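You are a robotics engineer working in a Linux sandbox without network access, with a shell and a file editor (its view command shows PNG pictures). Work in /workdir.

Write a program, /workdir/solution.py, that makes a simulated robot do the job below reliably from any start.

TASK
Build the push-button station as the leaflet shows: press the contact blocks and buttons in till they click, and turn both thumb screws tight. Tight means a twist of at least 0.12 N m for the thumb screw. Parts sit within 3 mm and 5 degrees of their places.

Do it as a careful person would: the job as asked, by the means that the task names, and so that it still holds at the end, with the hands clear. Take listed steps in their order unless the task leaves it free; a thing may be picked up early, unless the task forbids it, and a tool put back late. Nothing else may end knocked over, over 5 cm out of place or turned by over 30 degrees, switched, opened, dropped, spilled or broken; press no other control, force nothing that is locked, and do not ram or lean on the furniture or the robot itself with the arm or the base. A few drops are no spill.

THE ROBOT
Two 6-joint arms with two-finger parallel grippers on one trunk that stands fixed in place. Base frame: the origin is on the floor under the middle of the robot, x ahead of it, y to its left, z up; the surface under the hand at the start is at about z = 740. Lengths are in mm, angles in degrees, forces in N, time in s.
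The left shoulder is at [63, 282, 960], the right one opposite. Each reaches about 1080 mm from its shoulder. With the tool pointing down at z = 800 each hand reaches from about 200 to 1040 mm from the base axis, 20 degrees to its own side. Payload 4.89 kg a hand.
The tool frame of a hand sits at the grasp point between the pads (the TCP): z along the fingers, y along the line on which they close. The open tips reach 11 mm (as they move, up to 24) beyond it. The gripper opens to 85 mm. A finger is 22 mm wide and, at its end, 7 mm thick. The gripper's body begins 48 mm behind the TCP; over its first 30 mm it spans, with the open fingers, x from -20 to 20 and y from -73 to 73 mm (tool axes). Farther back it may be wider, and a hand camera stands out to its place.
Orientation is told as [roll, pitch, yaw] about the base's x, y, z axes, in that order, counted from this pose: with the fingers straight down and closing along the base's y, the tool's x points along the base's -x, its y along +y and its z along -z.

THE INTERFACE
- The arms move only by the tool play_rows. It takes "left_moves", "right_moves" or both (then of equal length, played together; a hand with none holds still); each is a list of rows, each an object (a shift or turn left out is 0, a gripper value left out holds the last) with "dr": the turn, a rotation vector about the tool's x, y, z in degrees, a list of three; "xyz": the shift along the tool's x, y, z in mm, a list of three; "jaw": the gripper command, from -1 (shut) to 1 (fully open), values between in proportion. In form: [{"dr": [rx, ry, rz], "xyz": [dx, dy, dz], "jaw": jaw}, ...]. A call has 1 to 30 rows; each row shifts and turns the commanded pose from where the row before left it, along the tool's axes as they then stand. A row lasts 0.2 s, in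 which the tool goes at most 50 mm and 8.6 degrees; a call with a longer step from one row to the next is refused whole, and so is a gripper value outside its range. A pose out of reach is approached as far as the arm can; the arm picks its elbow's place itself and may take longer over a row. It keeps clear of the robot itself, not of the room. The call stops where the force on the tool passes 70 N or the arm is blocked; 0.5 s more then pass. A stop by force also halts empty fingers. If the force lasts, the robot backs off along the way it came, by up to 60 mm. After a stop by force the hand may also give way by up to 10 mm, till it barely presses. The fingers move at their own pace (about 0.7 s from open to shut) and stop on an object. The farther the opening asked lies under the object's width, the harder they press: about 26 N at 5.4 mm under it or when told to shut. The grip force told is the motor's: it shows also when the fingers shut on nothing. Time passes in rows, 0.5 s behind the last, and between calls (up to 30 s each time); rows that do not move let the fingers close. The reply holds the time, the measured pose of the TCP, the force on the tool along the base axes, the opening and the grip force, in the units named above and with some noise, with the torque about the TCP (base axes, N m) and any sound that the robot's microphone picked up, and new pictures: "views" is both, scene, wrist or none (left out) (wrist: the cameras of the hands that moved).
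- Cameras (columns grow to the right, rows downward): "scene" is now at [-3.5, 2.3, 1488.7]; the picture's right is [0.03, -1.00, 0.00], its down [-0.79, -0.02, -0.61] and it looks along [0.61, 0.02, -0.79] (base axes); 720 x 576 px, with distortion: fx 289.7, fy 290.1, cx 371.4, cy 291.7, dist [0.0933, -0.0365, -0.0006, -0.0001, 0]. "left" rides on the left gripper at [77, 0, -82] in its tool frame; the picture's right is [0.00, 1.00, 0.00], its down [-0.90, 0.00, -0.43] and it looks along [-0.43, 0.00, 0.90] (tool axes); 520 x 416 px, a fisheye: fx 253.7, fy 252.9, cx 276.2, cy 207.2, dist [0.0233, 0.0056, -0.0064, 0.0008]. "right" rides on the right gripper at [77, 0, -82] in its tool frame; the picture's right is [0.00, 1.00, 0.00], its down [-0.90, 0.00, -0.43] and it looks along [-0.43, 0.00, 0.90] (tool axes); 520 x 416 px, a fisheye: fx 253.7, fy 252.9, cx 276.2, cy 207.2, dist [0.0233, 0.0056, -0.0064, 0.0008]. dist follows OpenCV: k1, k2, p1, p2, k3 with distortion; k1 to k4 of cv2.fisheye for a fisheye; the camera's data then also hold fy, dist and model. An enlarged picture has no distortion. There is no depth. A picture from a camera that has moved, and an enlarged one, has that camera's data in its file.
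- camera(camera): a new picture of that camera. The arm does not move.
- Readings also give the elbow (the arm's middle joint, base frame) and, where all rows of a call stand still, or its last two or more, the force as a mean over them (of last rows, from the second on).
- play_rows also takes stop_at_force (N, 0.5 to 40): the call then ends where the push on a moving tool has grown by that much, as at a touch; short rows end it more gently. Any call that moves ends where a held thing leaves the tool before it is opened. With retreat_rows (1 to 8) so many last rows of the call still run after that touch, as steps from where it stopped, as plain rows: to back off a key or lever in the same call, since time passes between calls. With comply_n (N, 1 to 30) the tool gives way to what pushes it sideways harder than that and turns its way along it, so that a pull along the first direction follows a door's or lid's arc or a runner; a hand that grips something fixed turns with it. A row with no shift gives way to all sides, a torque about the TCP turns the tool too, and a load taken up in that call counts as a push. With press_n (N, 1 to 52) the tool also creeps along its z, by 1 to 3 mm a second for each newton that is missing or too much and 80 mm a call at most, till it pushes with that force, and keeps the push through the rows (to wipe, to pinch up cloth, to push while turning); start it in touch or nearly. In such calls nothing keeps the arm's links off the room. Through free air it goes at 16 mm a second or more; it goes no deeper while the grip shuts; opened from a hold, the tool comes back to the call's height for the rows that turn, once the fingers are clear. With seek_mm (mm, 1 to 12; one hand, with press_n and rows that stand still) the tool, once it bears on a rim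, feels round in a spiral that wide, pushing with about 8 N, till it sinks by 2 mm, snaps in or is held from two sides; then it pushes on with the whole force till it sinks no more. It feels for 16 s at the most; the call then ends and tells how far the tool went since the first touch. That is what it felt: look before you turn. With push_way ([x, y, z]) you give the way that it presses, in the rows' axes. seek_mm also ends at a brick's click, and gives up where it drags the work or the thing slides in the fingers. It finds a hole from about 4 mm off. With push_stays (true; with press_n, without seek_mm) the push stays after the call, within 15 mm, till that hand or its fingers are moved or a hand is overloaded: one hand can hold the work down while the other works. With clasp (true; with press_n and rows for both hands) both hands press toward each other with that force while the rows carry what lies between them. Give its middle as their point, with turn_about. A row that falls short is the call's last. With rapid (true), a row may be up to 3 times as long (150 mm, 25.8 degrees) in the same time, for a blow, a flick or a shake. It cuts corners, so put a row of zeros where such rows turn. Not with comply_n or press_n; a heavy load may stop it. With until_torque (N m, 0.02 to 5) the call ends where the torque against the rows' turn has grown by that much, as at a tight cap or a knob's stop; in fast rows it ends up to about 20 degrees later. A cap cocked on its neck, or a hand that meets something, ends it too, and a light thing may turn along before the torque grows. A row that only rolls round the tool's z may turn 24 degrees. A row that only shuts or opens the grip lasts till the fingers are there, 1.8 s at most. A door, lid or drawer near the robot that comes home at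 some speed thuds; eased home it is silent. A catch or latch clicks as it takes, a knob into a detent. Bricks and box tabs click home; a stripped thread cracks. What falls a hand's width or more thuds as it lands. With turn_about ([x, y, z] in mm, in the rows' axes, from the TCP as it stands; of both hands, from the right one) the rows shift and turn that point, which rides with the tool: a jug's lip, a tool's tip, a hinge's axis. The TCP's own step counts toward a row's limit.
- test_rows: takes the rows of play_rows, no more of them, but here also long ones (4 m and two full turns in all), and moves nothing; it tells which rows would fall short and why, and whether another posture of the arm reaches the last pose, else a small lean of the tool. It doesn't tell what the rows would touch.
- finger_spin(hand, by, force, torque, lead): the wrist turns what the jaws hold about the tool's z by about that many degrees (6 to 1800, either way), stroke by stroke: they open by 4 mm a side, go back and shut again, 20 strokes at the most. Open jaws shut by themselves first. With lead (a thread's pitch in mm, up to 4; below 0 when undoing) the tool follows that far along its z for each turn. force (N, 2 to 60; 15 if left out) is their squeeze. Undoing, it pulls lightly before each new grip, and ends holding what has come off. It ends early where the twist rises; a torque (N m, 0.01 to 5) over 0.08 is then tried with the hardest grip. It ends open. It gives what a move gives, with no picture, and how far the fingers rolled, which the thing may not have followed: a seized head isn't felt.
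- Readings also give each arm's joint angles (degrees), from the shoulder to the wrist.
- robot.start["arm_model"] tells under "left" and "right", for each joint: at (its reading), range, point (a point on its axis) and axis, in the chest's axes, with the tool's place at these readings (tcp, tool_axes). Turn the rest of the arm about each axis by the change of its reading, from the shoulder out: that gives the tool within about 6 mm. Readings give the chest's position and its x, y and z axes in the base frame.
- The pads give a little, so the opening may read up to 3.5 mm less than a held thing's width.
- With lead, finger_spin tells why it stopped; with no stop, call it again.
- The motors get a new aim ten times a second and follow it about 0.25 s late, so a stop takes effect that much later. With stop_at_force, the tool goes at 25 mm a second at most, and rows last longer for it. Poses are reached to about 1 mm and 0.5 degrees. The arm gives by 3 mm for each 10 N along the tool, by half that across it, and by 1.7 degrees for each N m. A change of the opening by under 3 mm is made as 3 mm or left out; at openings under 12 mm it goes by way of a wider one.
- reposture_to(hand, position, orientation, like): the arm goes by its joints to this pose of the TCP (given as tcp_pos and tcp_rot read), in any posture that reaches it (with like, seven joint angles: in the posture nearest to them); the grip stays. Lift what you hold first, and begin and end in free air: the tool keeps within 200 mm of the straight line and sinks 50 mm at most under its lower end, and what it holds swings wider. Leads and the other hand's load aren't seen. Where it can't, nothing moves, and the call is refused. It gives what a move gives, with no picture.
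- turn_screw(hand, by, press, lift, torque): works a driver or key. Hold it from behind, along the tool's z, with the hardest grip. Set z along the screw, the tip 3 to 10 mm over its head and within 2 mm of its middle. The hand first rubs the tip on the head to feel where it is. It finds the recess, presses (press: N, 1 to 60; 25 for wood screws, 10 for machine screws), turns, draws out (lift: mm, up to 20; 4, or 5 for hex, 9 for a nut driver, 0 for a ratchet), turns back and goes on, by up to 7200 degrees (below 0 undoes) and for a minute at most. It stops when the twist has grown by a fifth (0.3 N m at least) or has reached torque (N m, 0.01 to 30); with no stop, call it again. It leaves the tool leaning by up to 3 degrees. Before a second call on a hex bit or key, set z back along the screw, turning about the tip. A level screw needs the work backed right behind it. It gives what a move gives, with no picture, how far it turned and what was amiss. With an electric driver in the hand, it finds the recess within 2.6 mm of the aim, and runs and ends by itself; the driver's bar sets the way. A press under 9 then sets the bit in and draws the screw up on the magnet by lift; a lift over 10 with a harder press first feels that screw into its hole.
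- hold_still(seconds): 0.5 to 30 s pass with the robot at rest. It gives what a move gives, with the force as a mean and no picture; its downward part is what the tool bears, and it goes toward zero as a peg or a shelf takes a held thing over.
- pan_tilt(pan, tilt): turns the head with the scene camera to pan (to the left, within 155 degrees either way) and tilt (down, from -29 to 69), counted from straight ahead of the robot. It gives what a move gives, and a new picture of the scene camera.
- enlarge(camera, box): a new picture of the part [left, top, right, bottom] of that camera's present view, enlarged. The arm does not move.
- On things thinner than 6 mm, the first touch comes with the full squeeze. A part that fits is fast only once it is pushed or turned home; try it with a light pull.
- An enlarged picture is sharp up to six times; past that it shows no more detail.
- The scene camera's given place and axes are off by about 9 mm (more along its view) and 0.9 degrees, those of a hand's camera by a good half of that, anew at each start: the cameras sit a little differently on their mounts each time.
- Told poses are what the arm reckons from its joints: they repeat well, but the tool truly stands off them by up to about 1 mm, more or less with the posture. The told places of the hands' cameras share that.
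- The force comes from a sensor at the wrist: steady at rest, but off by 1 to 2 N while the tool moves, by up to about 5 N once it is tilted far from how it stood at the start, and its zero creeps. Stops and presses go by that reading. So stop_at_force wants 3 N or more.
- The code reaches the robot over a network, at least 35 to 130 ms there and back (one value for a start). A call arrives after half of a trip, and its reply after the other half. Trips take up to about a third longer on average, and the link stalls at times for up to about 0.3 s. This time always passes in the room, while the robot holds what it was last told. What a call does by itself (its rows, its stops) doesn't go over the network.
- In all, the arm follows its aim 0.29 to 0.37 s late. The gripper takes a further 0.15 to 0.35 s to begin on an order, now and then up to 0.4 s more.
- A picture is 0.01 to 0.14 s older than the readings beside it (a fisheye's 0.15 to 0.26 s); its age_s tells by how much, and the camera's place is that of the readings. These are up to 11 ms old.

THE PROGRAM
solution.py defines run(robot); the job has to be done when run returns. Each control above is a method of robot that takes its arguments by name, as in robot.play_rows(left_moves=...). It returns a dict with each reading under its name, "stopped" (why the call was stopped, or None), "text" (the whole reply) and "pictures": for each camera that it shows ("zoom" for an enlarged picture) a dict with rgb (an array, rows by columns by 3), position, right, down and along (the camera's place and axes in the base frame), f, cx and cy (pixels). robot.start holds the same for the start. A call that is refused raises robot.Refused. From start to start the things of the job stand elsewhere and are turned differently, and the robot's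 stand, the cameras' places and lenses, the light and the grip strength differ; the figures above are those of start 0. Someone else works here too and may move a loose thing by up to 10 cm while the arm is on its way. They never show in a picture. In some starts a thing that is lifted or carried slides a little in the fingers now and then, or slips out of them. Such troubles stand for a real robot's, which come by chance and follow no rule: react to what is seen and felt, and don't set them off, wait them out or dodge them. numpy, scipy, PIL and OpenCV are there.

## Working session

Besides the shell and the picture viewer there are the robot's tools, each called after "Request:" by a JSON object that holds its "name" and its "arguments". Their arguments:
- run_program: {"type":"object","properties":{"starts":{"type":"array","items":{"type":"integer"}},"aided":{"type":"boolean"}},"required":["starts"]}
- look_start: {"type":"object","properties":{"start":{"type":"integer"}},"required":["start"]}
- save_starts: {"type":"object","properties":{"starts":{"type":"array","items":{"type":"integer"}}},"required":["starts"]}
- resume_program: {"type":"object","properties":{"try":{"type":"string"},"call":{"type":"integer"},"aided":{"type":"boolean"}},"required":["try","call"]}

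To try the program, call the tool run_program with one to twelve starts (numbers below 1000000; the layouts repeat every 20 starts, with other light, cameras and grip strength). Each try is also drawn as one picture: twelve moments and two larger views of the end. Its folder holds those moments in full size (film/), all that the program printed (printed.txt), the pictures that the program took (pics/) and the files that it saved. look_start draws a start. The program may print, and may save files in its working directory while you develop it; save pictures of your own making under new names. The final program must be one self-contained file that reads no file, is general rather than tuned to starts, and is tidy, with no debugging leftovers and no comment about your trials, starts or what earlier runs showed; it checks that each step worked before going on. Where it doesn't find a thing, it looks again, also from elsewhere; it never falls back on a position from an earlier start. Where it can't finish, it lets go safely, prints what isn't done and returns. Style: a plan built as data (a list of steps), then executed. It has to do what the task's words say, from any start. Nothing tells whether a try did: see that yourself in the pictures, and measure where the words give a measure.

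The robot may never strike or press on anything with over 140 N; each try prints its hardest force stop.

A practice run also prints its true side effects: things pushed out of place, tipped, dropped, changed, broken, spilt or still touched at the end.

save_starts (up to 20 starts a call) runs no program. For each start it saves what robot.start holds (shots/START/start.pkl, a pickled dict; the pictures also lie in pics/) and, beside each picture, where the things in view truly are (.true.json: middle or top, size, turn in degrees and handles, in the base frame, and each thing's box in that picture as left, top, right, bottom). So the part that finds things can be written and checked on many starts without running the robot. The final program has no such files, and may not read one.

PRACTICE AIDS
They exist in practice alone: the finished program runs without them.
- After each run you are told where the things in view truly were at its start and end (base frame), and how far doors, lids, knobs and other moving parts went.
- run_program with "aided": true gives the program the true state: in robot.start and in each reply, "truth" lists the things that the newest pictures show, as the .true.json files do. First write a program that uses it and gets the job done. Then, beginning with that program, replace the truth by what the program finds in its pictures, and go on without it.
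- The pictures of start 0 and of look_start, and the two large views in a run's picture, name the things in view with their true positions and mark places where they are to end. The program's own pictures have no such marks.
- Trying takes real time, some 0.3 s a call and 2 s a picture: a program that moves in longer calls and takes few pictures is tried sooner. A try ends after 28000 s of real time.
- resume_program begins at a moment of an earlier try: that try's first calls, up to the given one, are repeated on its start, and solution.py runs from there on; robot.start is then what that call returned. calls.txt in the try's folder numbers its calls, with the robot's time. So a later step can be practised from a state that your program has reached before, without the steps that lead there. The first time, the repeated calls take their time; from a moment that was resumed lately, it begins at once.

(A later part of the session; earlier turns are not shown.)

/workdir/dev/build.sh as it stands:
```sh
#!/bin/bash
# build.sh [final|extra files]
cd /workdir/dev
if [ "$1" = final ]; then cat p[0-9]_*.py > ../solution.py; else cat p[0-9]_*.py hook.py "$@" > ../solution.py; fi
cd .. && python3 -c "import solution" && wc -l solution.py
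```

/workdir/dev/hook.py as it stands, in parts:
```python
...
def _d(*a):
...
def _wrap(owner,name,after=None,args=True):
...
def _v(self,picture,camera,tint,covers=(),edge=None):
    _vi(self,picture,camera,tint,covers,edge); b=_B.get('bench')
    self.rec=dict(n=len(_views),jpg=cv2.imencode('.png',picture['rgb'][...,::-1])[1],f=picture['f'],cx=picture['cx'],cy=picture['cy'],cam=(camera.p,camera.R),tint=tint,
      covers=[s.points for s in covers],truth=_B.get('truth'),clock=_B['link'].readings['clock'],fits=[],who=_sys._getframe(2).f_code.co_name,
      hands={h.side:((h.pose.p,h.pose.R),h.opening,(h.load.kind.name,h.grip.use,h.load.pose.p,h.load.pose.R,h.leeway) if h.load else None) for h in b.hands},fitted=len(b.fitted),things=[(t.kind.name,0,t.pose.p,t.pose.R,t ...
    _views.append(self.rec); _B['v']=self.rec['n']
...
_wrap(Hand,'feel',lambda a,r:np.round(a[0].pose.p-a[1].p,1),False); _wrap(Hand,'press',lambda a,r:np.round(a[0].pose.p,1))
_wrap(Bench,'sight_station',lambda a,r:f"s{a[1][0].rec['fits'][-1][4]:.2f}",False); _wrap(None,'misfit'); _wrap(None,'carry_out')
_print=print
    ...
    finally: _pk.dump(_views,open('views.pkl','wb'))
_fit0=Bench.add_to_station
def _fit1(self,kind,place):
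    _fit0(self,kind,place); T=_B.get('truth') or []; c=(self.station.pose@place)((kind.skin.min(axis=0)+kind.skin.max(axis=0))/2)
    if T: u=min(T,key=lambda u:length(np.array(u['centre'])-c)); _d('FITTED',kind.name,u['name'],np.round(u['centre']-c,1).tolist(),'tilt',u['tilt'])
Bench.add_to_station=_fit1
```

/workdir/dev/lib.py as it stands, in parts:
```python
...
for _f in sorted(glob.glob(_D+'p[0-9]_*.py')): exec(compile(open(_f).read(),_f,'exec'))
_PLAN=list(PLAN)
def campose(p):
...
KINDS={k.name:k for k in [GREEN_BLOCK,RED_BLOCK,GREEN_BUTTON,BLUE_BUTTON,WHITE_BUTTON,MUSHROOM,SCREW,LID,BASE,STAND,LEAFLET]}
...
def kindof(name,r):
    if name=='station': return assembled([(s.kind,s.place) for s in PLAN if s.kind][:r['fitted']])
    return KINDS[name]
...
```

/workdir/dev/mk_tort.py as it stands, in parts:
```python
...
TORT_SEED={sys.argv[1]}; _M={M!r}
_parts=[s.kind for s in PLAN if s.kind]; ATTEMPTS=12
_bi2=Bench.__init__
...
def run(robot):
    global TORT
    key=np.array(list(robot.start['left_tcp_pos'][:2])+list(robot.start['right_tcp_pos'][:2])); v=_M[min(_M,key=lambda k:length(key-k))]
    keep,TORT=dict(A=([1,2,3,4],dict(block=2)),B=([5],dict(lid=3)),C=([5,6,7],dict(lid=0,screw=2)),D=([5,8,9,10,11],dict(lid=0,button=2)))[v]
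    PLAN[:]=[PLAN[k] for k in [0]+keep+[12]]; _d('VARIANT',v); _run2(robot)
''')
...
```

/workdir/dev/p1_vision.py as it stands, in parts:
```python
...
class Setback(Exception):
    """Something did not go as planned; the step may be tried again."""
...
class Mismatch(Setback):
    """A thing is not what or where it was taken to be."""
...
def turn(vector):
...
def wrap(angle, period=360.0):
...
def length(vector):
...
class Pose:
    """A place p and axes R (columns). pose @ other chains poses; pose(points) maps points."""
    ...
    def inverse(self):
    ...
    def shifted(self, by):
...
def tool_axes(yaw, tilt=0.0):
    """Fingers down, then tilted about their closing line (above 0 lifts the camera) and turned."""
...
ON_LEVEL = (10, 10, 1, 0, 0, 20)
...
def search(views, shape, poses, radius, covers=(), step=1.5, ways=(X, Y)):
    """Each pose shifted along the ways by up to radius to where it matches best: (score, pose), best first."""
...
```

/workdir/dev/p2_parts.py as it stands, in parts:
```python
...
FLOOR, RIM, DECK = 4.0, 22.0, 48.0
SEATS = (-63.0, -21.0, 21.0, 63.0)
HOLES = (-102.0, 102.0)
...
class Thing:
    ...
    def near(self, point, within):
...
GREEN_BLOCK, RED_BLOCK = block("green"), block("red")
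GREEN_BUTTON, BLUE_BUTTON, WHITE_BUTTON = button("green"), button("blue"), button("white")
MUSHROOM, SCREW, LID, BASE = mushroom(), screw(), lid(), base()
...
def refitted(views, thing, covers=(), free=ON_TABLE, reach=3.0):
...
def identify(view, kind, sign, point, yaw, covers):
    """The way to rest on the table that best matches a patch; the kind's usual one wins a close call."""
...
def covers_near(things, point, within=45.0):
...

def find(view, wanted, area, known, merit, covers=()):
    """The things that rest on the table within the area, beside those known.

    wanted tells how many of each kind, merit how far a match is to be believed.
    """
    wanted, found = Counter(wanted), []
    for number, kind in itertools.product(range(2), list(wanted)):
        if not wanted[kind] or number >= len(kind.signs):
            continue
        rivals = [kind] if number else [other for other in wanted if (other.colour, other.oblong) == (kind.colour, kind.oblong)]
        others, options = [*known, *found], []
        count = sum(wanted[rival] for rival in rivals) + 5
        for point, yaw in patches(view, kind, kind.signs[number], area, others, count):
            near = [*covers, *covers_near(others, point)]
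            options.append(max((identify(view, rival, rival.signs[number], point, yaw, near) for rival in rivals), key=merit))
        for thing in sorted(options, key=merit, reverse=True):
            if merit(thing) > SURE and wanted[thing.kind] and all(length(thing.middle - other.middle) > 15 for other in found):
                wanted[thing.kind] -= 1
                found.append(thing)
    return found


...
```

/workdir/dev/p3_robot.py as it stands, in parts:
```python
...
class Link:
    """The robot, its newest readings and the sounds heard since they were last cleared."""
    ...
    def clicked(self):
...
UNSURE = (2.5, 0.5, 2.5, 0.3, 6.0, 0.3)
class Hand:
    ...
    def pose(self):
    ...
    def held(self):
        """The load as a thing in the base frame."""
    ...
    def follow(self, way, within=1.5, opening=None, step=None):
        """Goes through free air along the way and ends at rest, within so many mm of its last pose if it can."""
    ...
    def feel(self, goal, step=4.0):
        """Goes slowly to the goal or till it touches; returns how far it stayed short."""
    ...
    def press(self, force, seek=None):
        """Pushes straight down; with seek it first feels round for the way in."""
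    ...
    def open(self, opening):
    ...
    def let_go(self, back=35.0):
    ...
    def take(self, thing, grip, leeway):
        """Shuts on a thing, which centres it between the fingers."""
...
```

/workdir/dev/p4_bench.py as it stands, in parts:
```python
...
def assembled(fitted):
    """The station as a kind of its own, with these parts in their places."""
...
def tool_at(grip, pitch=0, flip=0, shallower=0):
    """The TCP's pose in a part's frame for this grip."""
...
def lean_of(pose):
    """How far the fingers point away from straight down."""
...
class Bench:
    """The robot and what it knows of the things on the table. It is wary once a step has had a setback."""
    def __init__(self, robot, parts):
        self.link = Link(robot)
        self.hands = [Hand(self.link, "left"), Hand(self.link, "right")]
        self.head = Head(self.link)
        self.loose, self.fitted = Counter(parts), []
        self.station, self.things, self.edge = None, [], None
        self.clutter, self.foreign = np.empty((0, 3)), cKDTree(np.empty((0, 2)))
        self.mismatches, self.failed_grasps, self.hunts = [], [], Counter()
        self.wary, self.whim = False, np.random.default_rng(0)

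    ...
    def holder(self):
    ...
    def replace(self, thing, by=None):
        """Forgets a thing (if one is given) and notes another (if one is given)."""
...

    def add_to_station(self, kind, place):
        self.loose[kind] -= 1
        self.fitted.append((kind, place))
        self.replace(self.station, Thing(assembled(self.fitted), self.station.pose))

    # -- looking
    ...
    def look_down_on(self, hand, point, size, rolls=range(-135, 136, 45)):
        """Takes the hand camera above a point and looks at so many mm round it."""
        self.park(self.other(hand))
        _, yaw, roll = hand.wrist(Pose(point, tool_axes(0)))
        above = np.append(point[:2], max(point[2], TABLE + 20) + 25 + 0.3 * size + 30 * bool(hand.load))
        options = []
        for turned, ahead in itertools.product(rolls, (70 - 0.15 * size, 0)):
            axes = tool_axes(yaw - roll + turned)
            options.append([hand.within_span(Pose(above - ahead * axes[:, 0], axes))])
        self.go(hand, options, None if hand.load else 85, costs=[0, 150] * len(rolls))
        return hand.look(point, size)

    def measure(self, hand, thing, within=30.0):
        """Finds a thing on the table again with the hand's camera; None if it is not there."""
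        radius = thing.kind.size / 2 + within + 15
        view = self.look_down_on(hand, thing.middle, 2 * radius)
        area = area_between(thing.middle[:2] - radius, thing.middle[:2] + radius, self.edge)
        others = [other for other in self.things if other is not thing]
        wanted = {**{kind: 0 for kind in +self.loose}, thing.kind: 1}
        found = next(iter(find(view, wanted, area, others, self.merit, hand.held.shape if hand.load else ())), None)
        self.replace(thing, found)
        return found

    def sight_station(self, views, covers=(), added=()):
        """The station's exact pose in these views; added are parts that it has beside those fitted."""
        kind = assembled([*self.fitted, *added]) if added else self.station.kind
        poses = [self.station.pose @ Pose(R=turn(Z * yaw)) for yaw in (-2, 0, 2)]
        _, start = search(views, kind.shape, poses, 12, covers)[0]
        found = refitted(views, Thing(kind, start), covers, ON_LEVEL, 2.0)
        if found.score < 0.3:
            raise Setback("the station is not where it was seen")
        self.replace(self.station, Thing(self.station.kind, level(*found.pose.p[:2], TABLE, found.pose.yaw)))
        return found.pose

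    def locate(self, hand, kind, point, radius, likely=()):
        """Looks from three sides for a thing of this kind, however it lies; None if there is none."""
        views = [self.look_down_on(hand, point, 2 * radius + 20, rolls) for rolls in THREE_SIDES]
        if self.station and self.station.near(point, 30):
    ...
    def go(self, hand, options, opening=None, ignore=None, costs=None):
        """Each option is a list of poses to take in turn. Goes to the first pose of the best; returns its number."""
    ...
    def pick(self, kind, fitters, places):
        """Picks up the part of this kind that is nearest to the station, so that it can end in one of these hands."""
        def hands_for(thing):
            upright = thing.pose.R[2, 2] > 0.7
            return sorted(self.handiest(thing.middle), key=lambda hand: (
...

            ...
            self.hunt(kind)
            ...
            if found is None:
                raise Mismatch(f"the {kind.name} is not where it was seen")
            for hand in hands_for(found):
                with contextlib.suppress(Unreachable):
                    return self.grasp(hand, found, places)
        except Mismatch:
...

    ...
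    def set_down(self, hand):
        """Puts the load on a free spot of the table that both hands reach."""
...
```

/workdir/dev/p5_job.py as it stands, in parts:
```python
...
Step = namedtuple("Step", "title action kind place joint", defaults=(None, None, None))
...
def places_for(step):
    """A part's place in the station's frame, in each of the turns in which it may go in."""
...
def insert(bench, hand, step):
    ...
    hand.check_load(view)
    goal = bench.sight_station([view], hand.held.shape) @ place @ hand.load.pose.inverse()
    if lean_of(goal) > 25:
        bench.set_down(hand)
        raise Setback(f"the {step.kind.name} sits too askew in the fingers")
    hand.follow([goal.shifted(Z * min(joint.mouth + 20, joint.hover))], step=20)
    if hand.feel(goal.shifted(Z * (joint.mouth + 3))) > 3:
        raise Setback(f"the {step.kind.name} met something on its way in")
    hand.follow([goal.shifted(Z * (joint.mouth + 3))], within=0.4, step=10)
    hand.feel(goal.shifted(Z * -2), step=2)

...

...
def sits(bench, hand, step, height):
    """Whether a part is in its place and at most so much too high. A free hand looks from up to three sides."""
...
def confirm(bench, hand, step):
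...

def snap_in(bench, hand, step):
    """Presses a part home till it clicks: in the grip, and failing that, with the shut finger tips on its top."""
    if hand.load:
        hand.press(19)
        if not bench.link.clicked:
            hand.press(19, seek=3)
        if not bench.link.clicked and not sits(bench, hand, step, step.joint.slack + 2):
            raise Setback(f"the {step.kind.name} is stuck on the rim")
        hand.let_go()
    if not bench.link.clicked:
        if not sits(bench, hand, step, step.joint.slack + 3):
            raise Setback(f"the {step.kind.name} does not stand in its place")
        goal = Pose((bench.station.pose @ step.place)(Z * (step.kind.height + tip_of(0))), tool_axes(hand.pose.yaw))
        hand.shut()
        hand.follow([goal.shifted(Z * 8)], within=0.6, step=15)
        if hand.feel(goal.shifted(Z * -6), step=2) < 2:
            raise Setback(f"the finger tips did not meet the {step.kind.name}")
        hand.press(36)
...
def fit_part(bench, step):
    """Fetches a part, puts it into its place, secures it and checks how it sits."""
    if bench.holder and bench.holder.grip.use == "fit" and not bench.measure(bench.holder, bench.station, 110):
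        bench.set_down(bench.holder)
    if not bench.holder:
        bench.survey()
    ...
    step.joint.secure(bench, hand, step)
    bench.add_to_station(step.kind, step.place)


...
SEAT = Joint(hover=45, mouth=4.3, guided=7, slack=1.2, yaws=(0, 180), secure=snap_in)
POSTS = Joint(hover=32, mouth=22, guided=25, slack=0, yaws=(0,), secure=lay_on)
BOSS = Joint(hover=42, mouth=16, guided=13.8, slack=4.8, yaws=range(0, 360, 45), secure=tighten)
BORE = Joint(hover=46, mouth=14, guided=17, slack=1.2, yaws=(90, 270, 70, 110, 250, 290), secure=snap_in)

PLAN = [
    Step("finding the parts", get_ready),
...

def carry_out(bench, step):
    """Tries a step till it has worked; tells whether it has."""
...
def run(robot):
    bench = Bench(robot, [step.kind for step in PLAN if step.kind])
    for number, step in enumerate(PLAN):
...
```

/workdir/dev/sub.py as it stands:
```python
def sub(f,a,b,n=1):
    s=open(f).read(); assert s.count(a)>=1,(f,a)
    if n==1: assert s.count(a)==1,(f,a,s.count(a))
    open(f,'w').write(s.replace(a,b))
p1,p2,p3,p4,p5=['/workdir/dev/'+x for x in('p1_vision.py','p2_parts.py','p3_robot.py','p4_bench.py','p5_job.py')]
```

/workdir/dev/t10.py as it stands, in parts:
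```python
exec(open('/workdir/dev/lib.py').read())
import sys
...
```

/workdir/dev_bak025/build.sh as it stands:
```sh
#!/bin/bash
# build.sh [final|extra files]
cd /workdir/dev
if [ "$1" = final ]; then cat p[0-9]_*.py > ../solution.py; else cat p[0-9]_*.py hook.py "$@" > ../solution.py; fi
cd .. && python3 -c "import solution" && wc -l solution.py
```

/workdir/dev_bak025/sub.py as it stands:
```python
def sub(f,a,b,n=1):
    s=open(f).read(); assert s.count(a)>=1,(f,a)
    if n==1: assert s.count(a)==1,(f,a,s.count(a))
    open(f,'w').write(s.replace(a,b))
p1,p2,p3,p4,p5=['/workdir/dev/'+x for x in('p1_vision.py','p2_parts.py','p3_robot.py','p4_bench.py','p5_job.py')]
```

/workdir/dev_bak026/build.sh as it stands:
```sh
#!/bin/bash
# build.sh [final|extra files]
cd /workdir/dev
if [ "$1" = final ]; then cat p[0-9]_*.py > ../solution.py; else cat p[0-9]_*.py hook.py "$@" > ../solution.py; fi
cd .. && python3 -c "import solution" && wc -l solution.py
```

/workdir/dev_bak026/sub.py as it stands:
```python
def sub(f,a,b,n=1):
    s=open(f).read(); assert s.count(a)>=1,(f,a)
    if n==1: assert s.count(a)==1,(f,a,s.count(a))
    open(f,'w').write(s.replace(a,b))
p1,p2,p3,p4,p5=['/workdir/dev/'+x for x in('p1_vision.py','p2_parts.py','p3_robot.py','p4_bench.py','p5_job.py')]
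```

```bash
cd /workdir; mkdir -p dev_bak028 && cp dev/*.py dev_bak028/; cat > /tmp/e1.py <<'E'
exec(open('/workdir/dev/sub.py').read())
sub(p4,'''        self.loose, self.fitted = Counter(parts), []
''','''        self.parts, self.loose, self.fitted, self.disturbed = Counter(parts), Counter(parts), [], set()
''')
sub(p4,'''    def add_to_station(self, kind, place):
        self.loose[kind] -= 1
        self.fitted.append((kind, place))
        self.replace(self.station, Thing(assembled(self.fitted), self.station.pose))
''','''    def note_fitted(self, fitted):
        """Notes which parts are in the station, each as (kind, place)."""
        self.fitted, self.loose = fitted, self.parts - Counter(kind for kind, _ in fitted)
        self.replace(self.station, Thing(assembled(fitted), self.station.pose))
''')
sub(p4,'''        """The station's exact pose in these views; added are parts that it has beside those fitted."""
        kind = assembled([*self.fitted, *added]) if added else self.station.kind
        poses = [self.station.pose @ Pose(R=turn(Z * yaw)) for yaw in (-2, 0, 2)]
        _, start = search(views, kind.shape, poses, 12, covers)[0]
        found = refitted(views, Thing(kind, start), covers, ON_LEVEL, 2.0)
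        if found.score < 0.3:
            raise Setback("the station is not where it was seen")
''','''        """The station's exact pose in these views; added are parts that it has beside those fitted.

        Its seats look alike, so it has to match better here than farther along.
        """
        kind, matches = assembled([*self.fitted, *added]) if added else self.station.kind, []
        for along in (0, -21, 21, -42, 42):
            poses = [self.station.pose @ Pose(X * along, turn(Z * yaw)) for yaw in (-2, 0, 2)]
            _, start = search(views, kind.shape, poses, 12, covers)[0]
            matches.append(refitted(views, Thing(kind, start), covers, ON_LEVEL, 2.0))
        found = max(matches, key=lambda match: match.score + 0.05 * (match is matches[0]))
        if found.score < 0.4 or length(found.pose.p - self.station.pose.p) > 16:
            raise Mismatch("the station is not where it was seen")
''')
sub(p4,'''    def measure(self, hand, thing, within=30.0):
        """Finds a thing on the table again with the hand's camera; None if it is not there."""
        radius = thing.kind.size / 2 + within + 15
''','''    def measure(self, hand, thing):
        """Finds a thing on the table again with the hand's camera; None if it is not there."""
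        radius = thing.kind.size / 2 + 45
''')
sub(p4,'''others, self.merit, hand.held.shape if hand.load else ())), None)''','''others, self.merit)), None)''')
sub(p2,'''def find(view, wanted, area, known, merit, covers=()):''','''def find(view, wanted, area, known, merit):''')
sub(p2,'''            near = [*covers, *covers_near(others, point)]
            options.append(max((identify(view, rival, rival.signs[number], point, yaw, near) for rival in rivals), key=merit))
''','''            covers = covers_near(others, point)
            options.append(max((identify(view, rival, rival.signs[number], point, yaw, covers) for rival in rivals), key=merit))
''')
sub(p4,''' + 25 + 0.3 * size + 30 * bool(hand.load))''',''' + 25 + 0.3 * size)''')
sub(p4,'''        self.go(hand, options, None if hand.load else 85, costs=[0, 150] * len(rolls))''','''        self.go(hand, options, 85, costs=[0, 150] * len(rolls))''')
sub(p4,'''                raise Mismatch(f"the {kind.name} is not where it was seen")
            for hand in hands_for(found):
''','''                raise Mismatch(f"the {kind.name} is not where it was seen")
            self.disturbed |= {place for _, place in self.fitted if found.near(self.station.pose(place.p), 40)}
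            for hand in hands_for(found):
''')
sub(p5,'''    goal = bench.sight_station([view], hand.held.shape) @ place @ hand.load.pose.inverse()
    if lean_of(goal) > 25:
        bench.set_down(hand)
        raise Setback(f"the {step.kind.name} sits too askew in the fingers")
''','''    try:
        goal = bench.sight_station([view], hand.held.shape) @ place @ hand.load.pose.inverse()
        if lean_of(goal) > 25:
            raise Mismatch(f"the {step.kind.name} sits too askew in the fingers")
    except Mismatch:
        bench.set_down(hand)
        raise
''')
sub(p5,'''def snap_in(bench, hand, step):
    """Presses a part home till it clicks: in the grip, and failing that, with the shut finger tips on its top."""
''','''def close_in(bench, hand, step):
    """Brings the open fingers round a part that stands in its place; returns the hand's pose there."""
    if not sits(bench, hand, step, step.joint.slack + 3):
        raise Setback(f"the {step.kind.name} does not stand in its place")
    goals = [bench.station.pose @ place @ tool_at(step.kind.grips[0], flip=flip) for place in places_for(step) for flip in (0, 180)]
    goal = min(goals, key=lambda goal: abs(wrap(goal.yaw - hand.pose.yaw)))
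    hand.follow([goal.shifted(Z * 20)], within=0.6)
    if hand.feel(goal) > 2:
        raise Setback(f"the fingers did not get round the {step.kind.name}")
    return goal


def pull_lightly(bench, hand, step):
    """Tries whether a part is fast. One that comes out stays in the hand, to be laid down and looked at anew."""
    goal, grip = close_in(bench, hand, step), step.kind.grips[0]
    hand.take(Thing(step.kind, goal @ tool_at(grip).inverse()), grip._replace(use="lift"), UNSURE)
    if hand.feel(goal.shifted(Z * 16), step=2) < 4:
        raise Setback(f"the {step.kind.name} came out again")
    hand.follow([goal], step=2)
    hand.let_go()


def snap_in(bench, hand, step):
    """Presses a part home till it clicks: in the grip, and failing that, with the shut finger tips on its top.

    Without a click it has to withstand a light pull.
    """
''')
sub(p5,'''    if not bench.link.clicked:
        confirm(bench, hand, step)
''','''    if not bench.link.clicked:
        pull_lightly(bench, hand, step)
        confirm(bench, hand, step)
''')
sub(p5,'''    if not sits(bench, hand, step, step.joint.slack + 3):
        raise Setback("the thumb screw is not in its hole")
    point = (bench.station.pose @ step.place @ tool_at(step.kind.grips[0])).p
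    hand.follow([Pose(point + Z * 20, tool_axes(hand.pose.yaw))], within=0.6)
    if hand.feel(Pose(point, tool_axes(hand.pose.yaw))) > 2:
        raise Setback("the fingers did not get round the thumb screw")
''','''    point = close_in(bench, hand, step).p
''')
sub(p5,'''    if bench.holder and bench.holder.grip.use == "fit" and not bench.measure(bench.holder, bench.station, 110):
        bench.set_down(bench.holder)
''','')
sub(p5,'''    bench.add_to_station(step.kind, step.place)
''','''    bench.note_fitted([*bench.fitted, (step.kind, step.place)])


def go_over(bench, step):
    """Secures a part once more if the fingers have had to get a stray one from right beside it."""
    if step.place in bench.disturbed:
        bench.note_fitted([(kind, place) for kind, place in bench.fitted if place is not step.place])
        bench.wary = True
        fit_part(bench, step)
''')
s=open(p5).read()
a=s.index('PLAN = ['); b=s.index('def carry_out')
s=s[:a]+'''BLOCKS = [
    Step("first green contact block", fit_part, GREEN_BLOCK, Pose((SEATS[0], 0, FLOOR)), SEAT),
    Step("second green contact block", fit_part, GREEN_BLOCK, Pose((SEATS[1], 0, FLOOR)), SEAT),
    Step("third green contact block", fit_part, GREEN_BLOCK, Pose((SEATS[2], 0, FLOOR)), SEAT),
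    Step("red contact block", fit_part, RED_BLOCK, Pose((SEATS[3], 0, FLOOR)), SEAT),
]
BUTTONS = [
    Step("green button", fit_part, GREEN_BUTTON, Pose((SEATS[0], 0, DECK - 14)), BORE),
    Step("blue button", fit_part, BLUE_BUTTON, Pose((SEATS[1], 0, DECK - 14)), BORE),
    Step("white button", fit_part, WHITE_BUTTON, Pose((SEATS[2], 0, DECK - 14)), BORE),
    Step("mushroom button", fit_part, MUSHROOM, Pose((SEATS[3], 0, DECK - 14)), BORE),
]
PLAN = [
    Step("finding the parts", get_ready),
    *BLOCKS,
    *(step._replace(title=f"going over the {step.title}", action=go_over) for step in BLOCKS),
    Step("lid", fit_part, LID, Pose((0, 0, RIM)), POSTS),
    Step("first thumb screw", fit_part, SCREW, Pose((HOLES[0], 0, DECK - 16)), BOSS),
    Step("second thumb screw", fit_part, SCREW, Pose((HOLES[1], 0, DECK - 16)), BOSS),
    *BUTTONS,
    *(step._replace(title=f"going over the {step.title}", action=go_over) for step in BUTTONS),
    Step("taking the hands away", clear_away),
]


'''+s[b:]
s=s.replace("[step.kind for step in PLAN if step.kind]","[step.kind for step in PLAN if step.action is fit_part]")
open(p5,'w').write(s)
h='/workdir/dev/hook.py'
sub(h,'''_fit0=Bench.add_to_station
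def _fit1(self,kind,place):
    _fit0(self,kind,place); T=''','''_fit0=Bench.note_fitted
def _fit1(self,fitted):
    more=len(fitted)>len(self.fitted); _fit0(self,fitted)
    if not more: return _d('UNFIT')
    kind,place=fitted[-1]; T=''')
sub(h,'Bench.add_to_station=_fit1','Bench.note_fitted=_fit1')
sub(h,'''fitted=len(b.fitted),''','''fitted=len(b.fitted),parts=[(k.name,p.p) for k,p in b.fitted],''')
sub(h,'''lambda a,r:f"s{a[1][0].rec['fits'][-1][4]:.2f}",False)''','''lambda a,r:"s"+"/".join(f"{f[4]:.2f}" for f in a[1][0].rec['fits'][-5:]),False)''')
l='/workdir/dev/lib.py'
sub(l,'_PLAN=list(PLAN)','_PLAN=[s for s in PLAN if s.action is not go_over]')
sub(l,"    if name=='station': return","    if name=='station' and 'parts' in r: return assembled([(KINDS[k],Pose(p)) for k,p in r['parts']])\n    if name=='station': return")
m='/workdir/dev/mk_tort.py'
sub(m,"_parts=[s.kind for s in PLAN if s.kind]","_parts=[s.kind for s in PLAN if s.action is fit_part]")
sub(m,"dict(A=([1,2,3,4],dict(block=2)),B=([5],dict(lid=3)),C=([5,6,7],dict(lid=0,screw=2)),D=([5,8,9,10,11],dict(lid=0,button=2)))[v]","dict(A=(list(range(1,9)),dict(block=2)),B=([9],dict(lid=3)),C=([9,10,11],dict(lid=0,screw=2)),D=([9]+list(range(12,20)),dict(lid=0,button=2)))[v]")
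sub(m,"keep+[12]","keep+[20]")
E
python3 /tmp/e1.py
cat > dev/x_deaf.py <<'E'
# dev only: practise the pull test. Clicks are not heard for some parts, and some blocks are taken upside down.
_rng={}
def _g(b): return _rng.setdefault('g',np.random.default_rng([7,int(abs(b.link.robot.start['left_tcp_pos'][0])*10)]))
_deaf={'on':False}; _cl=Link.clicked.fget
Link.clicked=property(lambda self: _cl(self) and not _deaf['on'])
_snap0=snap_in
def _snap(bench,hand,step):
    if hand.load:
        hand.press(19); hand.let_go()
    _deaf['on']=True
    try: _snap0(bench,hand,step)
    finally: _deaf['on']=False
PLAN[:]=[s._replace(joint=s.joint._replace(secure=_snap)) if s.joint and s.joint.secure is _snap0 else s for s in PLAN]
_m0=Bench.measure
def _m(self,hand,thing):
    f=_m0(self,hand,thing)
    if f and f.kind.facets and _g(self).random()<0.4:
        _d('PRACTICE FLIP'); t=Thing(f.kind,Pose(f.pose((0,0,12.5)),f.pose.R@turn(X*180))@Pose((0,0,-12.5))); t.score=0.3; self.replace(f,t); return t
    return f
Bench.measure=_m
_wrap(None,'pull_lightly')
E
dev/build.sh x_deaf.py; awk 'length>130' dev/p*.py
```

```text
1899 solution.py
    goals = [bench.station.pose @ place @ tool_at(step.kind.grips[0], flip=flip) for place in places_for(step) for flip in (0, 180)]
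```

```bash
cd /workdir; cat > /tmp/e2.py <<'E'
exec(open('/workdir/dev/sub.py').read())
sub(p5,'''    goals = [bench.station.pose @ place @ tool_at(step.kind.grips[0], flip=flip) for place in places_for(step) for flip in (0, 180)]
''','''    tools = [tool_at(step.kind.grips[0], flip=flip) for flip in (0, 180)]
    goals = [bench.station.pose @ place @ tool for place in places_for(step) for tool in tools]
''')
E
python3 /tmp/e2.py; dev/build.sh x_deaf.py
```

```text
1900 solution.py
```

Request:
{"name": "run_program", "arguments": {"starts": [0,4,13,14,19,6], "aided": true}}

```text
start 0: the program ran to its end; ended at 1916 s after 914 calls; force stops 0; side effects: none; picture: runs/032_start0/film.png
truly, at the start (base frame, mm): station base middle [569.0, 43.0, 762.0], turned 98.0 degrees; station lid middle [722.0, -23.0, 753.0], turned 63.0 degrees; contact block middle [398.0, 67.0, 747.0], turned 76.0 degrees; push button middle [483.0, 2.0, 756.0], turned 165.0 degrees; contact block middle [390.0, 140.0, 747.0], turned 94.0 degrees; push button middle [593.0, -217.0, 756.0], turned -136.0 degrees; contact block middle [532.0, 277.0, 747.0], turned -151.0 degrees; push button middle [699.0, -268.0, 756.0], turned 133.0 degrees; contact block middle [444.0, 257.0, 747.0], turned 6.0 degrees; mushroom button middle [450.0, -248.0, 762.0], turned -17.0 degrees; thumb screw middle [769.0, 222.0, 759.0], turned 100.0 degrees; thumb screw middle [777.0, 173.0, 759.0], turned 100.0 degrees; screw stand middle [773.0, 198.0, 750.0], turned -80.0 degrees; stick box middle [440.0, -525.0, 754.0], turned -90.0 degrees
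truly, at the end (base frame, mm): station base middle [567.0, 33.0, 762.0], turned 98.0 degrees; station lid middle [565.0, 41.0, 775.0], turned 98.0 degrees; contact block middle [574.0, -21.0, 758.0], turned -82.0 degrees; push button middle [574.0, -21.0, 791.0], turned -130.0 degrees; contact block middle [563.0, 62.0, 759.0], turned -82.0 degrees; push button middle [568.0, 20.0, 791.0], turned 159.0 degrees; contact block middle [568.0, 20.0, 758.0], turned 98.0 degrees; push button middle [562.0, 62.0, 791.0], turned 66.0 degrees; contact block middle [556.0, 104.0, 758.0], turned 98.0 degrees; mushroom button middle [557.0, 103.0, 796.0], turned -10.0 degrees; thumb screw middle [551.0, 142.0, 787.0], turned 86.0 degrees; thumb screw middle [580.0, -60.0, 787.0], turned 100.0 degrees
first green contact block: the fingers met 0 mm instead of the green block
second green contact block: the green block did not go in
second green contact block: the green block did not go in
second green contact block: the green block came out again
third green contact block: the green block came out again
red contact block: the red block slipped out of the left hand
green button: the green button did not go in
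mushroom button: the mushroom button slipped out of the right hand
The station is built.

start 4: the program ran to its end; ended at 1535 s after 702 calls; force stops 0; side effects: none; picture: runs/032_start4/film.png
truly, at the start (base frame, mm): station base middle [582.0, 70.0, 762.0], turned -92.0 degrees; station lid middle [742.0, 202.0, 753.0], turned -86.0 degrees; contact block middle [672.0, -9.0, 747.0], turned -91.0 degrees; push button middle [540.0, -203.0, 756.0], turned 111.0 degrees; contact block middle [501.0, 337.0, 747.0], turned -37.0 degrees; push button middle [499.0, 26.0, 756.0], turned -150.0 degrees; contact block middle [399.0, 238.0, 747.0], turned 37.0 degrees; push button middle [671.0, -248.0, 756.0], turned 82.0 degrees; contact block middle [664.0, 308.0, 747.0], turned -87.0 degrees; mushroom button middle [550.0, -141.0, 762.0], turned -98.0 degrees; thumb screw middle [604.0, 295.0, 759.0], turned 74.0 degrees; thumb screw middle [590.0, 247.0, 759.0], turned 74.0 degrees; screw stand middle [597.0, 271.0, 750.0], turned -106.0 degrees; stick box middle [440.0, -425.0, 754.0], turned -90.0 degrees; shipping label middle [663.0, -480.0, 815.0], turned -90.0 degrees; wrist camera middle [553.0, -470.0, 758.0], turned -86.0 degrees
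truly, at the end (base frame, mm): station base middle [581.0, 70.0, 762.0], turned -92.0 degrees; station lid middle [581.0, 62.0, 775.0], turned -92.0 degrees; contact block middle [584.0, 125.0, 759.0], turned -92.0 degrees; push button middle [583.0, 125.0, 791.0], turned 168.0 degrees; contact block middle [580.0, 41.0, 758.0], turned 88.0 degrees; push button middle [582.0, 83.0, 791.0], turned -93.0 degrees; contact block middle [582.0, 83.0, 758.0], turned 88.0 degrees; push button middle [580.0, 41.0, 791.0], turned 150.0 degrees; contact block middle [579.0, -1.0, 758.0], turned -92.0 degrees; mushroom button middle [579.0, -1.0, 796.0], turned -76.0 degrees; thumb screw middle [577.0, -40.0, 787.0], turned 41.0 degrees; thumb screw middle [585.0, 164.0, 787.0], turned 53.0 degrees
red contact block: the red block came out again
mushroom button: the mushroom button slipped out of the right hand
The station is built.

start 13: the program ran to its end; ended at 1704 s after 824 calls; force stops 0; side effects: none; picture: runs/032_start13/film.png
truly, at the start (base frame, mm): station base middle [599.0, 39.0, 762.0], turned 77.0 degrees; station lid middle [721.0, 131.0, 753.0], turned -83.0 degrees; contact block middle [736.0, 341.0, 747.0], turned 127.0 degrees; push button middle [732.0, -69.0, 756.0], turned 166.0 degrees; contact block middle [394.0, 422.0, 747.0], turned -9.0 degrees; push button middle [485.0, -152.0, 756.0], turned -7.0 degrees; contact block middle [537.0, 223.0, 747.0], turned 173.0 degrees; push button middle [653.0, -172.0, 756.0], turned 2.0 degrees; contact block middle [529.0, 338.0, 747.0], turned -9.0 degrees; mushroom button middle [520.0, -301.0, 762.0], turned -125.0 degrees; thumb screw middle [631.0, 350.0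, 759.0], turned 84.0 degrees; thumb screw middle [626.0, 301.0, 759.0], turned 84.0 degrees; screw stand middle [629.0, 325.0, 750.0], turned -96.0 degrees; shipping label middle [663.0, -480.0, 815.0], turned -90.0 degrees; wrist camera middle [553.0, -470.0, 758.0], turned -86.0 degrees; stick box middle [440.0, -425.0, 754.0], turned -90.0 degrees
truly, at the end (base frame, mm): station base middle [596.0, 44.0, 762.0], turned 76.0 degrees; station lid middle [598.0, 52.0, 775.0], turned 76.0 degrees; push button middle [583.0, -9.0, 791.0], turned -150.0 degrees; contact block middle [603.0, 73.0, 758.0], turned -105.0 degrees; push button middle [593.0, 32.0, 791.0], turned 40.0 degrees; contact block middle [583.0, -9.0, 758.0], turned 76.0 degrees; push button middle [603.0, 73.0, 791.0], turned 41.0 degrees; contact block middle [614.0, 113.0, 759.0], turned 76.0 degrees; mushroom button middle [614.0, 113.0, 796.0], turned -73.0 degrees; thumb screw middle [623.0, 151.0, 787.0], turned 43.0 degrees; thumb screw middle [573.0, -46.0, 787.0], turned 44.0 degrees
second green contact block: the green block did not go in
second green contact block: the green block came out again
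second green contact block: the fingers met 0 mm instead of the green block
third green contact block: the green block came out again
The station is built.

start 14: the program ran to its end; ended at 1576 s after 733 calls; force stops 0; side effects: none; picture: runs/032_start14/film.png
truly, at the start (base frame, mm): station base middle [507.0, 60.0, 762.0], turned -102.0 degrees; station lid middle [636.0, 46.0, 753.0], turned -90.0 degrees; contact block middle [480.0, 285.0, 747.0], turned -64.0 degrees; push button middle [381.0, -158.0, 756.0], turned -76.0 degrees; contact block middle [339.0, 442.0, 747.0], turned 172.0 degrees; push button middle [549.0, -141.0, 756.0], turned -127.0 degrees; contact block middle [465.0, 348.0, 747.0], turned 63.0 degrees; push button middle [376.0, 19.0, 756.0], turned 13.0 degrees; contact block middle [311.0, 208.0, 747.0], turned 163.0 degrees; mushroom button middle [397.0, -267.0, 762.0], turned -32.0 degrees; thumb screw middle [632.0, 360.0, 759.0], turned 104.0 degrees; thumb screw middle [644.0, 312.0, 759.0], turned 104.0 degrees; screw stand middle [638.0, 336.0, 750.0], turned -76.0 degrees; shipping label middle [563.0, -480.0, 815.0], turned -90.0 degrees; label feeder middle [601.0, -480.0, 777.0], turned -90.0 degrees; leaflet middle [795.0, 47.0, 873.0], turned -95.0 degrees
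truly, at the end (base frame, mm): station base middle [503.0, 45.0, 762.0], turned -104.0 degrees; station lid middle [500.0, 37.0, 775.0], turned -104.0 degrees; contact block middle [516.0, 98.0, 759.0], turned 76.0 degrees; push button middle [516.0, 98.0, 791.0], turned -37.0 degrees; contact block middle [495.0, 17.0, 759.0], turned -104.0 degrees; push button middle [505.0, 57.0, 791.0], turned -79.0 degrees; contact block middle [506.0, 57.0, 758.0], turned 75.0 degrees; push button middle [495.0, 16.0, 791.0], turned 58.0 degrees; contact block middle [485.0, -24.0, 758.0], turned 75.0 degrees; mushroom button middle [485.0, -24.0, 796.0], turned 18.0 degrees; thumb screw middle [475.0, -62.0, 787.0], turned 64.0 degrees; thumb screw middle [526.0, 136.0, 787.0], turned 67.0 degrees
third green contact block: the green block did not go in
third green contact block: the green block did not go in
third green contact block: the green block did not go in
red contact block: the red block came out again
The station is built.

start 19: the program ran to its end; ended at 2333 s after 1143 calls; force stops 0; side effects: none; picture: runs/032_start19/film.png
truly, at the start (base frame, mm): station base middle [370.0, -55.0, 762.0], turned -173.0 degrees; station lid middle [512.0, 110.0, 753.0], turned 168.0 degrees; contact block middle [359.0, 36.0, 747.0], turned -15.0 degrees; push button middle [340.0, -243.0, 756.0], turned 55.0 degrees; contact block middle [482.0, 204.0, 747.0], turned 104.0 degrees; push button middle [568.0, -231.0, 756.0], turned 50.0 degrees; contact block middle [443.0, 292.0, 747.0], turned -151.0 degrees; push button middle [492.0, -143.0, 756.0], turned 51.0 degrees; contact block middle [342.0, 161.0, 747.0], turned 152.0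 degrees; mushroom button middle [447.0, -215.0, 762.0], turned -140.0 degrees; thumb screw middle [514.0, 310.0, 759.0], turned 93.0 degrees; thumb screw middle [516.0, 260.0, 759.0], turned 93.0 degrees; shipping label middle [513.0, -530.0, 815.0], turned -90.0 degrees; screw stand middle [515.0, 285.0, 750.0], turned -87.0 degrees; label feeder middle [551.0, -530.0, 777.0], turned -90.0 degrees; leaflet middle [763.0, -24.0, 873.0], turned -87.0 degrees
truly, at the end (base frame, mm): station base middle [369.0, -64.0, 762.0], turned -173.0 degrees; station lid middle [361.0, -65.0, 775.0], turned -173.0 degrees; contact block middle [340.0, -68.0, 758.0], turned -173.0 degrees; push button middle [423.0, -57.0, 791.0], turned 53.0 degrees; contact block middle [423.0, -57.0, 759.0], turned -173.0 degrees; push button middle [381.0, -63.0, 791.0], turned 50.0 degrees; contact block middle [381.0, -63.0, 758.0], turned -173.0 degrees; push button middle [340.0, -68.0, 791.0], turned 48.0 degrees; contact block middle [298.0, -74.0, 759.0], turned 8.0 degrees; mushroom button middle [298.0, -74.0, 796.0], turned -131.0 degrees; thumb screw middle [259.0, -79.0, 787.0], turned 79.0 degrees; thumb screw middle [462.0, -53.0, 787.0], turned 86.0 degrees
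first green contact block: the green block came out again
first green contact block: the green block came out again
first green contact block: the green block is not where it was seen
first green contact block: the green block is not where it was seen
first green contact block: the green block is not where it was seen
first green contact block: the green block is not where it was seen
second green contact block: the green block came out again
third green contact block: the green block is nowhere to be seen
red contact block: the red block did not go in
red contact block: the red block did not go in
red contact block: the red block did not go in
The station is built.

start 6: the program ran to its end; ended at 2067 s after 981 calls; force stops 0; side effects: none; picture: runs/032_start6/film.png
truly, at the start (base frame, mm): station base middle [708.0, -278.0, 762.0], turned 174.0 degrees; station lid middle [701.0, -93.0, 753.0], turned 83.0 degrees; contact block middle [548.0, 12.0, 747.0], turned 73.0 degrees; push button middle [465.0, -146.0, 756.0], turned -95.0 degrees; contact block middle [513.0, 271.0, 747.0], turned 109.0 degrees; push button middle [658.0, -366.0, 756.0], turned -116.0 degrees; contact block middle [686.0, 79.0, 747.0], turned 61.0 degrees; push button middle [584.0, -88.0, 756.0], turned -96.0 degrees; contact block middle [590.0, 304.0, 747.0], turned -13.0 degrees; mushroom button middle [544.0, -425.0, 762.0], turned 109.0 degrees; thumb screw middle [724.0, 216.0, 759.0], turned 91.0 degrees; thumb screw middle [724.0, 166.0, 759.0], turned 91.0 degrees; stick box middle [490.0, -525.0, 754.0], turned -90.0 degrees; sensor box middle [490.0, -618.0, 758.0], turned -90.0 degrees; wrist camera middle [603.0, -570.0, 758.0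], turned -86.0 degrees; shipping label middle [713.0, -580.0, 815.0], turned -90.0 degrees
truly, at the end (base frame, mm): station base middle [688.0, -283.0, 762.0], turned 171.0 degrees; station lid middle [680.0, -281.0, 775.0], turned 171.0 degrees; contact block middle [742.0, -291.0, 758.0], turned 172.0 degrees; push button middle [742.0, -291.0, 791.0], turned -18.0 degrees; contact block middle [659.0, -279.0, 758.0], turned 172.0 degrees; push button middle [700.0, -285.0, 791.0], turned -120.0 degrees; contact block middle [701.0, -285.0, 758.0], turned -9.0 degrees; push button middle [659.0, -278.0, 791.0], turned -94.0 degrees; contact block middle [618.0, -272.0, 758.0], turned 171.0 degrees; mushroom button middle [617.0, -272.0, 796.0], turned 110.0 degrees; thumb screw middle [579.0, -267.0, 787.0], turned 74.0 degrees; thumb screw middle [781.0, -297.0, 787.0], turned 78.0 degrees
first green contact block: the green block came out again
first green contact block: the green block slipped out of the right hand
second green contact block: the green block came out again
second green contact block: the green block came out again
second green contact block: the green block slipped out of the right hand
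second green contact block: the green block came out again
second green contact block: the green block slipped out of the right hand
second green contact block: the green block came out again
green button: the green button has been moved
The station is built.
```

```bash
cd /workdir; for s in 4 13 14; do echo == $s; grep -E "FITTED.*block|UNFIT|FLIP|!!" runs/032_start$s/dbg.txt | cut -c1-150; done; echo; grep -h "FITTED.*block" runs/027_*/dbg.txt | sed 's/.*, \(.*\)\] tilt.*/\1/' | sort -n | uniq -c
```

```text
== 4
161 v16 FITTED green block contact block [0.0, -0.0, 1.0] tilt 0
266 v24 FITTED green block contact block [-0.2, 0.3, 0.0] tilt 0
364 v32 FITTED green block contact block [-0.9, 0.1, 0.0] tilt 0
462 v39 !! red contact block: the red block came out again
659 v54 FITTED red block contact block [0.2, -0.4, 0.0] tilt 0
1410 v95 !! mushroom button: the mushroom button slipped out of the right hand
1535 v107 !! The station is built.
== 13
162 v16 FITTED green block contact block [-0.2, 0.1, 0.0] tilt 0
173 v18 PRACTICE FLIP
232 v21 !! second green contact block: the green block did not go in
273 v24 !! second green contact block: the green block came out again
402 v34 !! second green contact block: the fingers met 0 mm instead of the green block
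547 v47 FITTED green block contact block [-0.7, 0.3, 0.0] tilt 0
559 v49 PRACTICE FLIP
636 v54 !! third green contact block: the green block came out again
832 v69 FITTED green block contact block [-0.6, 0.3, 0.0] tilt 0
922 v77 FITTED red block contact block [0.7, -0.2, 1.0] tilt 0
1704 v122 !! The station is built.
== 14
166 v16 FITTED green block contact block [-0.2, 0.8, 1.0] tilt 0
269 v24 FITTED green block contact block [-0.4, -0.1, 0.0] tilt 0
280 v26 PRACTICE FLIP
336 v29 !! third green contact block: the green block did not go in
353 v30 !! third green contact block: the green block did not go in
373 v31 !! third green contact block: the green block did not go in
561 v46 FITTED green block contact block [-0.4, -0.4, 1.0] tilt 0
662 v53 !! red contact block: the red block came out again
773 v62 FITTED red block contact block [-0.1, 0.4, 0.0] tilt 0
1576 v107 !! The station is built.

     48 0.0
```

```bash
cd /workdir; awk '/carry_out  finding/{f=1} f{print; n++} n>48{exit}' runs/032_start4/dbg.txt | cut -c1-200
```

```text
63 v8 carry_out  finding the parts -> True  (21.3s)
63 v9 survey  -> None  clutter 3915  
75 v10 measure  right <green block t90 [672.0, -7.7, 747.0] y-90.8 s0.82> -> <green block t90 [672.5, -7.0, 747.0] y-91.0 s0.97>  
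84 v11 feel  -> 0.65 [-0.  -0.5 -0.5] 
86 v11 take  -> None right green block pass32 31.9 mid[0.5, 0.0, 18.9] pitch-90.0 lean0 
88 v11 feel  -> 0.56 [-0.4  0.3  0. ] 
96 v12 check_load right  -> None mid[0.6, 0.1, 19.9] pitch-92.1 s0.77 err[-0.6, -0.4, -0.4] truetilt 45 vs 47 
105 v12 feel  -> 1.02 [-0.9 -0.5 -0.1] 
107 v12 take  -> None left green block fit14 14.4 mid[-0.8, 0.0, 24.3] pitch0.0 lean47 
120 v13 check_load left  -> None mid[-0.7, -0.1, 24.7] pitch-0.1 s0.79 err[-0.1, 0.4, 0.2] truetilt 2 vs 0 
120 v13 sight_station  -> [581.5, 62.2, 740.0]/[-0.0, -0.0, -92.2] s0.81/0.24/0.32/0.52/0.62 
124 v13 feel  -> 0.30 [ 0.2 -0.   0.2] 
128 v13    play_rows {'stopped': 'stopped in row 6 (left hand): touch'}
128 v13 feel  -> 2.93 [-0.1 -0.5  2.9] 
130 v13    play_rows {'heard': 'snap'}
130 v13 press left 19 -> None [582.9 124.6 780.9] 
135 v14 sight_station  -> [581.1, 62.2, 739.8]/[-0.0, -0.0, -92.3] s0.82/0.27/0.28/0.44/0.24 
135 v14 misfit  left first green contact block -> [0.05 1.33 0.42]  
142 v14    play_rows {'stopped': 'stopped in row 7 (left hand): touch'}
142 v14 feel  -> 5.89 [-0.2 -0.3  5.9] 
144 v14 press left 36 -> None [583.6 124.8 795.2] 
147 v15 sight_station  -> [581.5, 61.9, 739.8]/[-0.0, -0.0, -92.2] s0.82/0.27/0.28/0.42/0.23 
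147 v15 misfit  left first green contact block -> [0.03 1.21 0.46]  
152 v15 feel  -> 0.92 [-0.1  0.2 -0.9] 
153 v15 take  -> None left green block lift14 13.9 mid[-0.3, 0.0, 23.9] pitch0.1 lean0 
154 v15    play_rows {'stopped': 'stopped in row 3 (left hand): touch'}
154 v15 feel  -> 16.90 [ -0.4   0.5 -16.9] 
155 v15    play_rows {'heard': 'pop'}
159 v15 pull_lightly  left first green contact block -> None  
161 v16 sight_station  -> [581.4, 62.1, 739.9]/[-0.0, -0.0, -92.4] s0.80/0.26/0.27/0.45/0.25 
161 v16 misfit  left first green contact block -> [0.13 1.59 0.11]  
161 v16 FITTED green block contact block [0.0, -0.0, 1.0] tilt 0
161 v16 carry_out  first green contact block -> True  (5.8s)
166 v17 survey  -> None <station t0 [581.4, 62.1, 751.0] y-92.4 s0.00> clutter 3915  
171 v18 measure  left <green block t90 [397.1, 237.9, 747.0] y36.6 s0.91> -> <green block t90 [397.9, 237.0, 747.0] y37.5 s0.92>  
180 v19 feel  -> 1.46 [ 1.   0.9 -0.6] 
182 v19 take  -> None left green block pass32 31.9 mid[1.0, 0.0, 19.1] pitch-90.2 lean0 
184 v19 feel  -> 0.74 [0.2 0.7 0.1] 
193 v20 check_load left  -> None mid[0.7, 0.0, 20.3] pitch-90.0 s0.75 err[-0.3, 0.4, 1.6] truetilt 45 vs 45 
202 v20 feel  -> 0.71 [ 0.5 -0.3  0.5] 
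203 v20 take  -> None right green block fit14 13.9 mid[0.5, 0.0, 25.2] pitch-0.0 lean45 
216 v21 check_load right  -> None mid[0.5, 0.2, 25.6] pitch-0.3 s0.72 err[0.1, 0.4, 0.1] truetilt 0 vs 0 
216 v21 sight_station  -> [582.4, 62.3, 740.0]/[-0.0, -0.0, -92.1] s0.80/0.21/0.25/0.51/0.46 
220 v21 feel  -> 0.47 [-0.1  0.3  0.4] 
224 v21    play_rows {'stopped': 'stopped in row 5 (right hand): touch'}
224 v21 feel  -> 6.26 [-0.3  0.1  6.3] 
231 v21    play_rows {'stopped': 'stopped in row 2 (right hand): it sank and bears again, or is held from two sides', 'the right tool went since the first touch': [-0.8, -1.6, -2.7]}
231 v21 press right 7 -> None [582.5  81.7 783.6] 
234 v21    play_rows {'heard': 'snap'}
```

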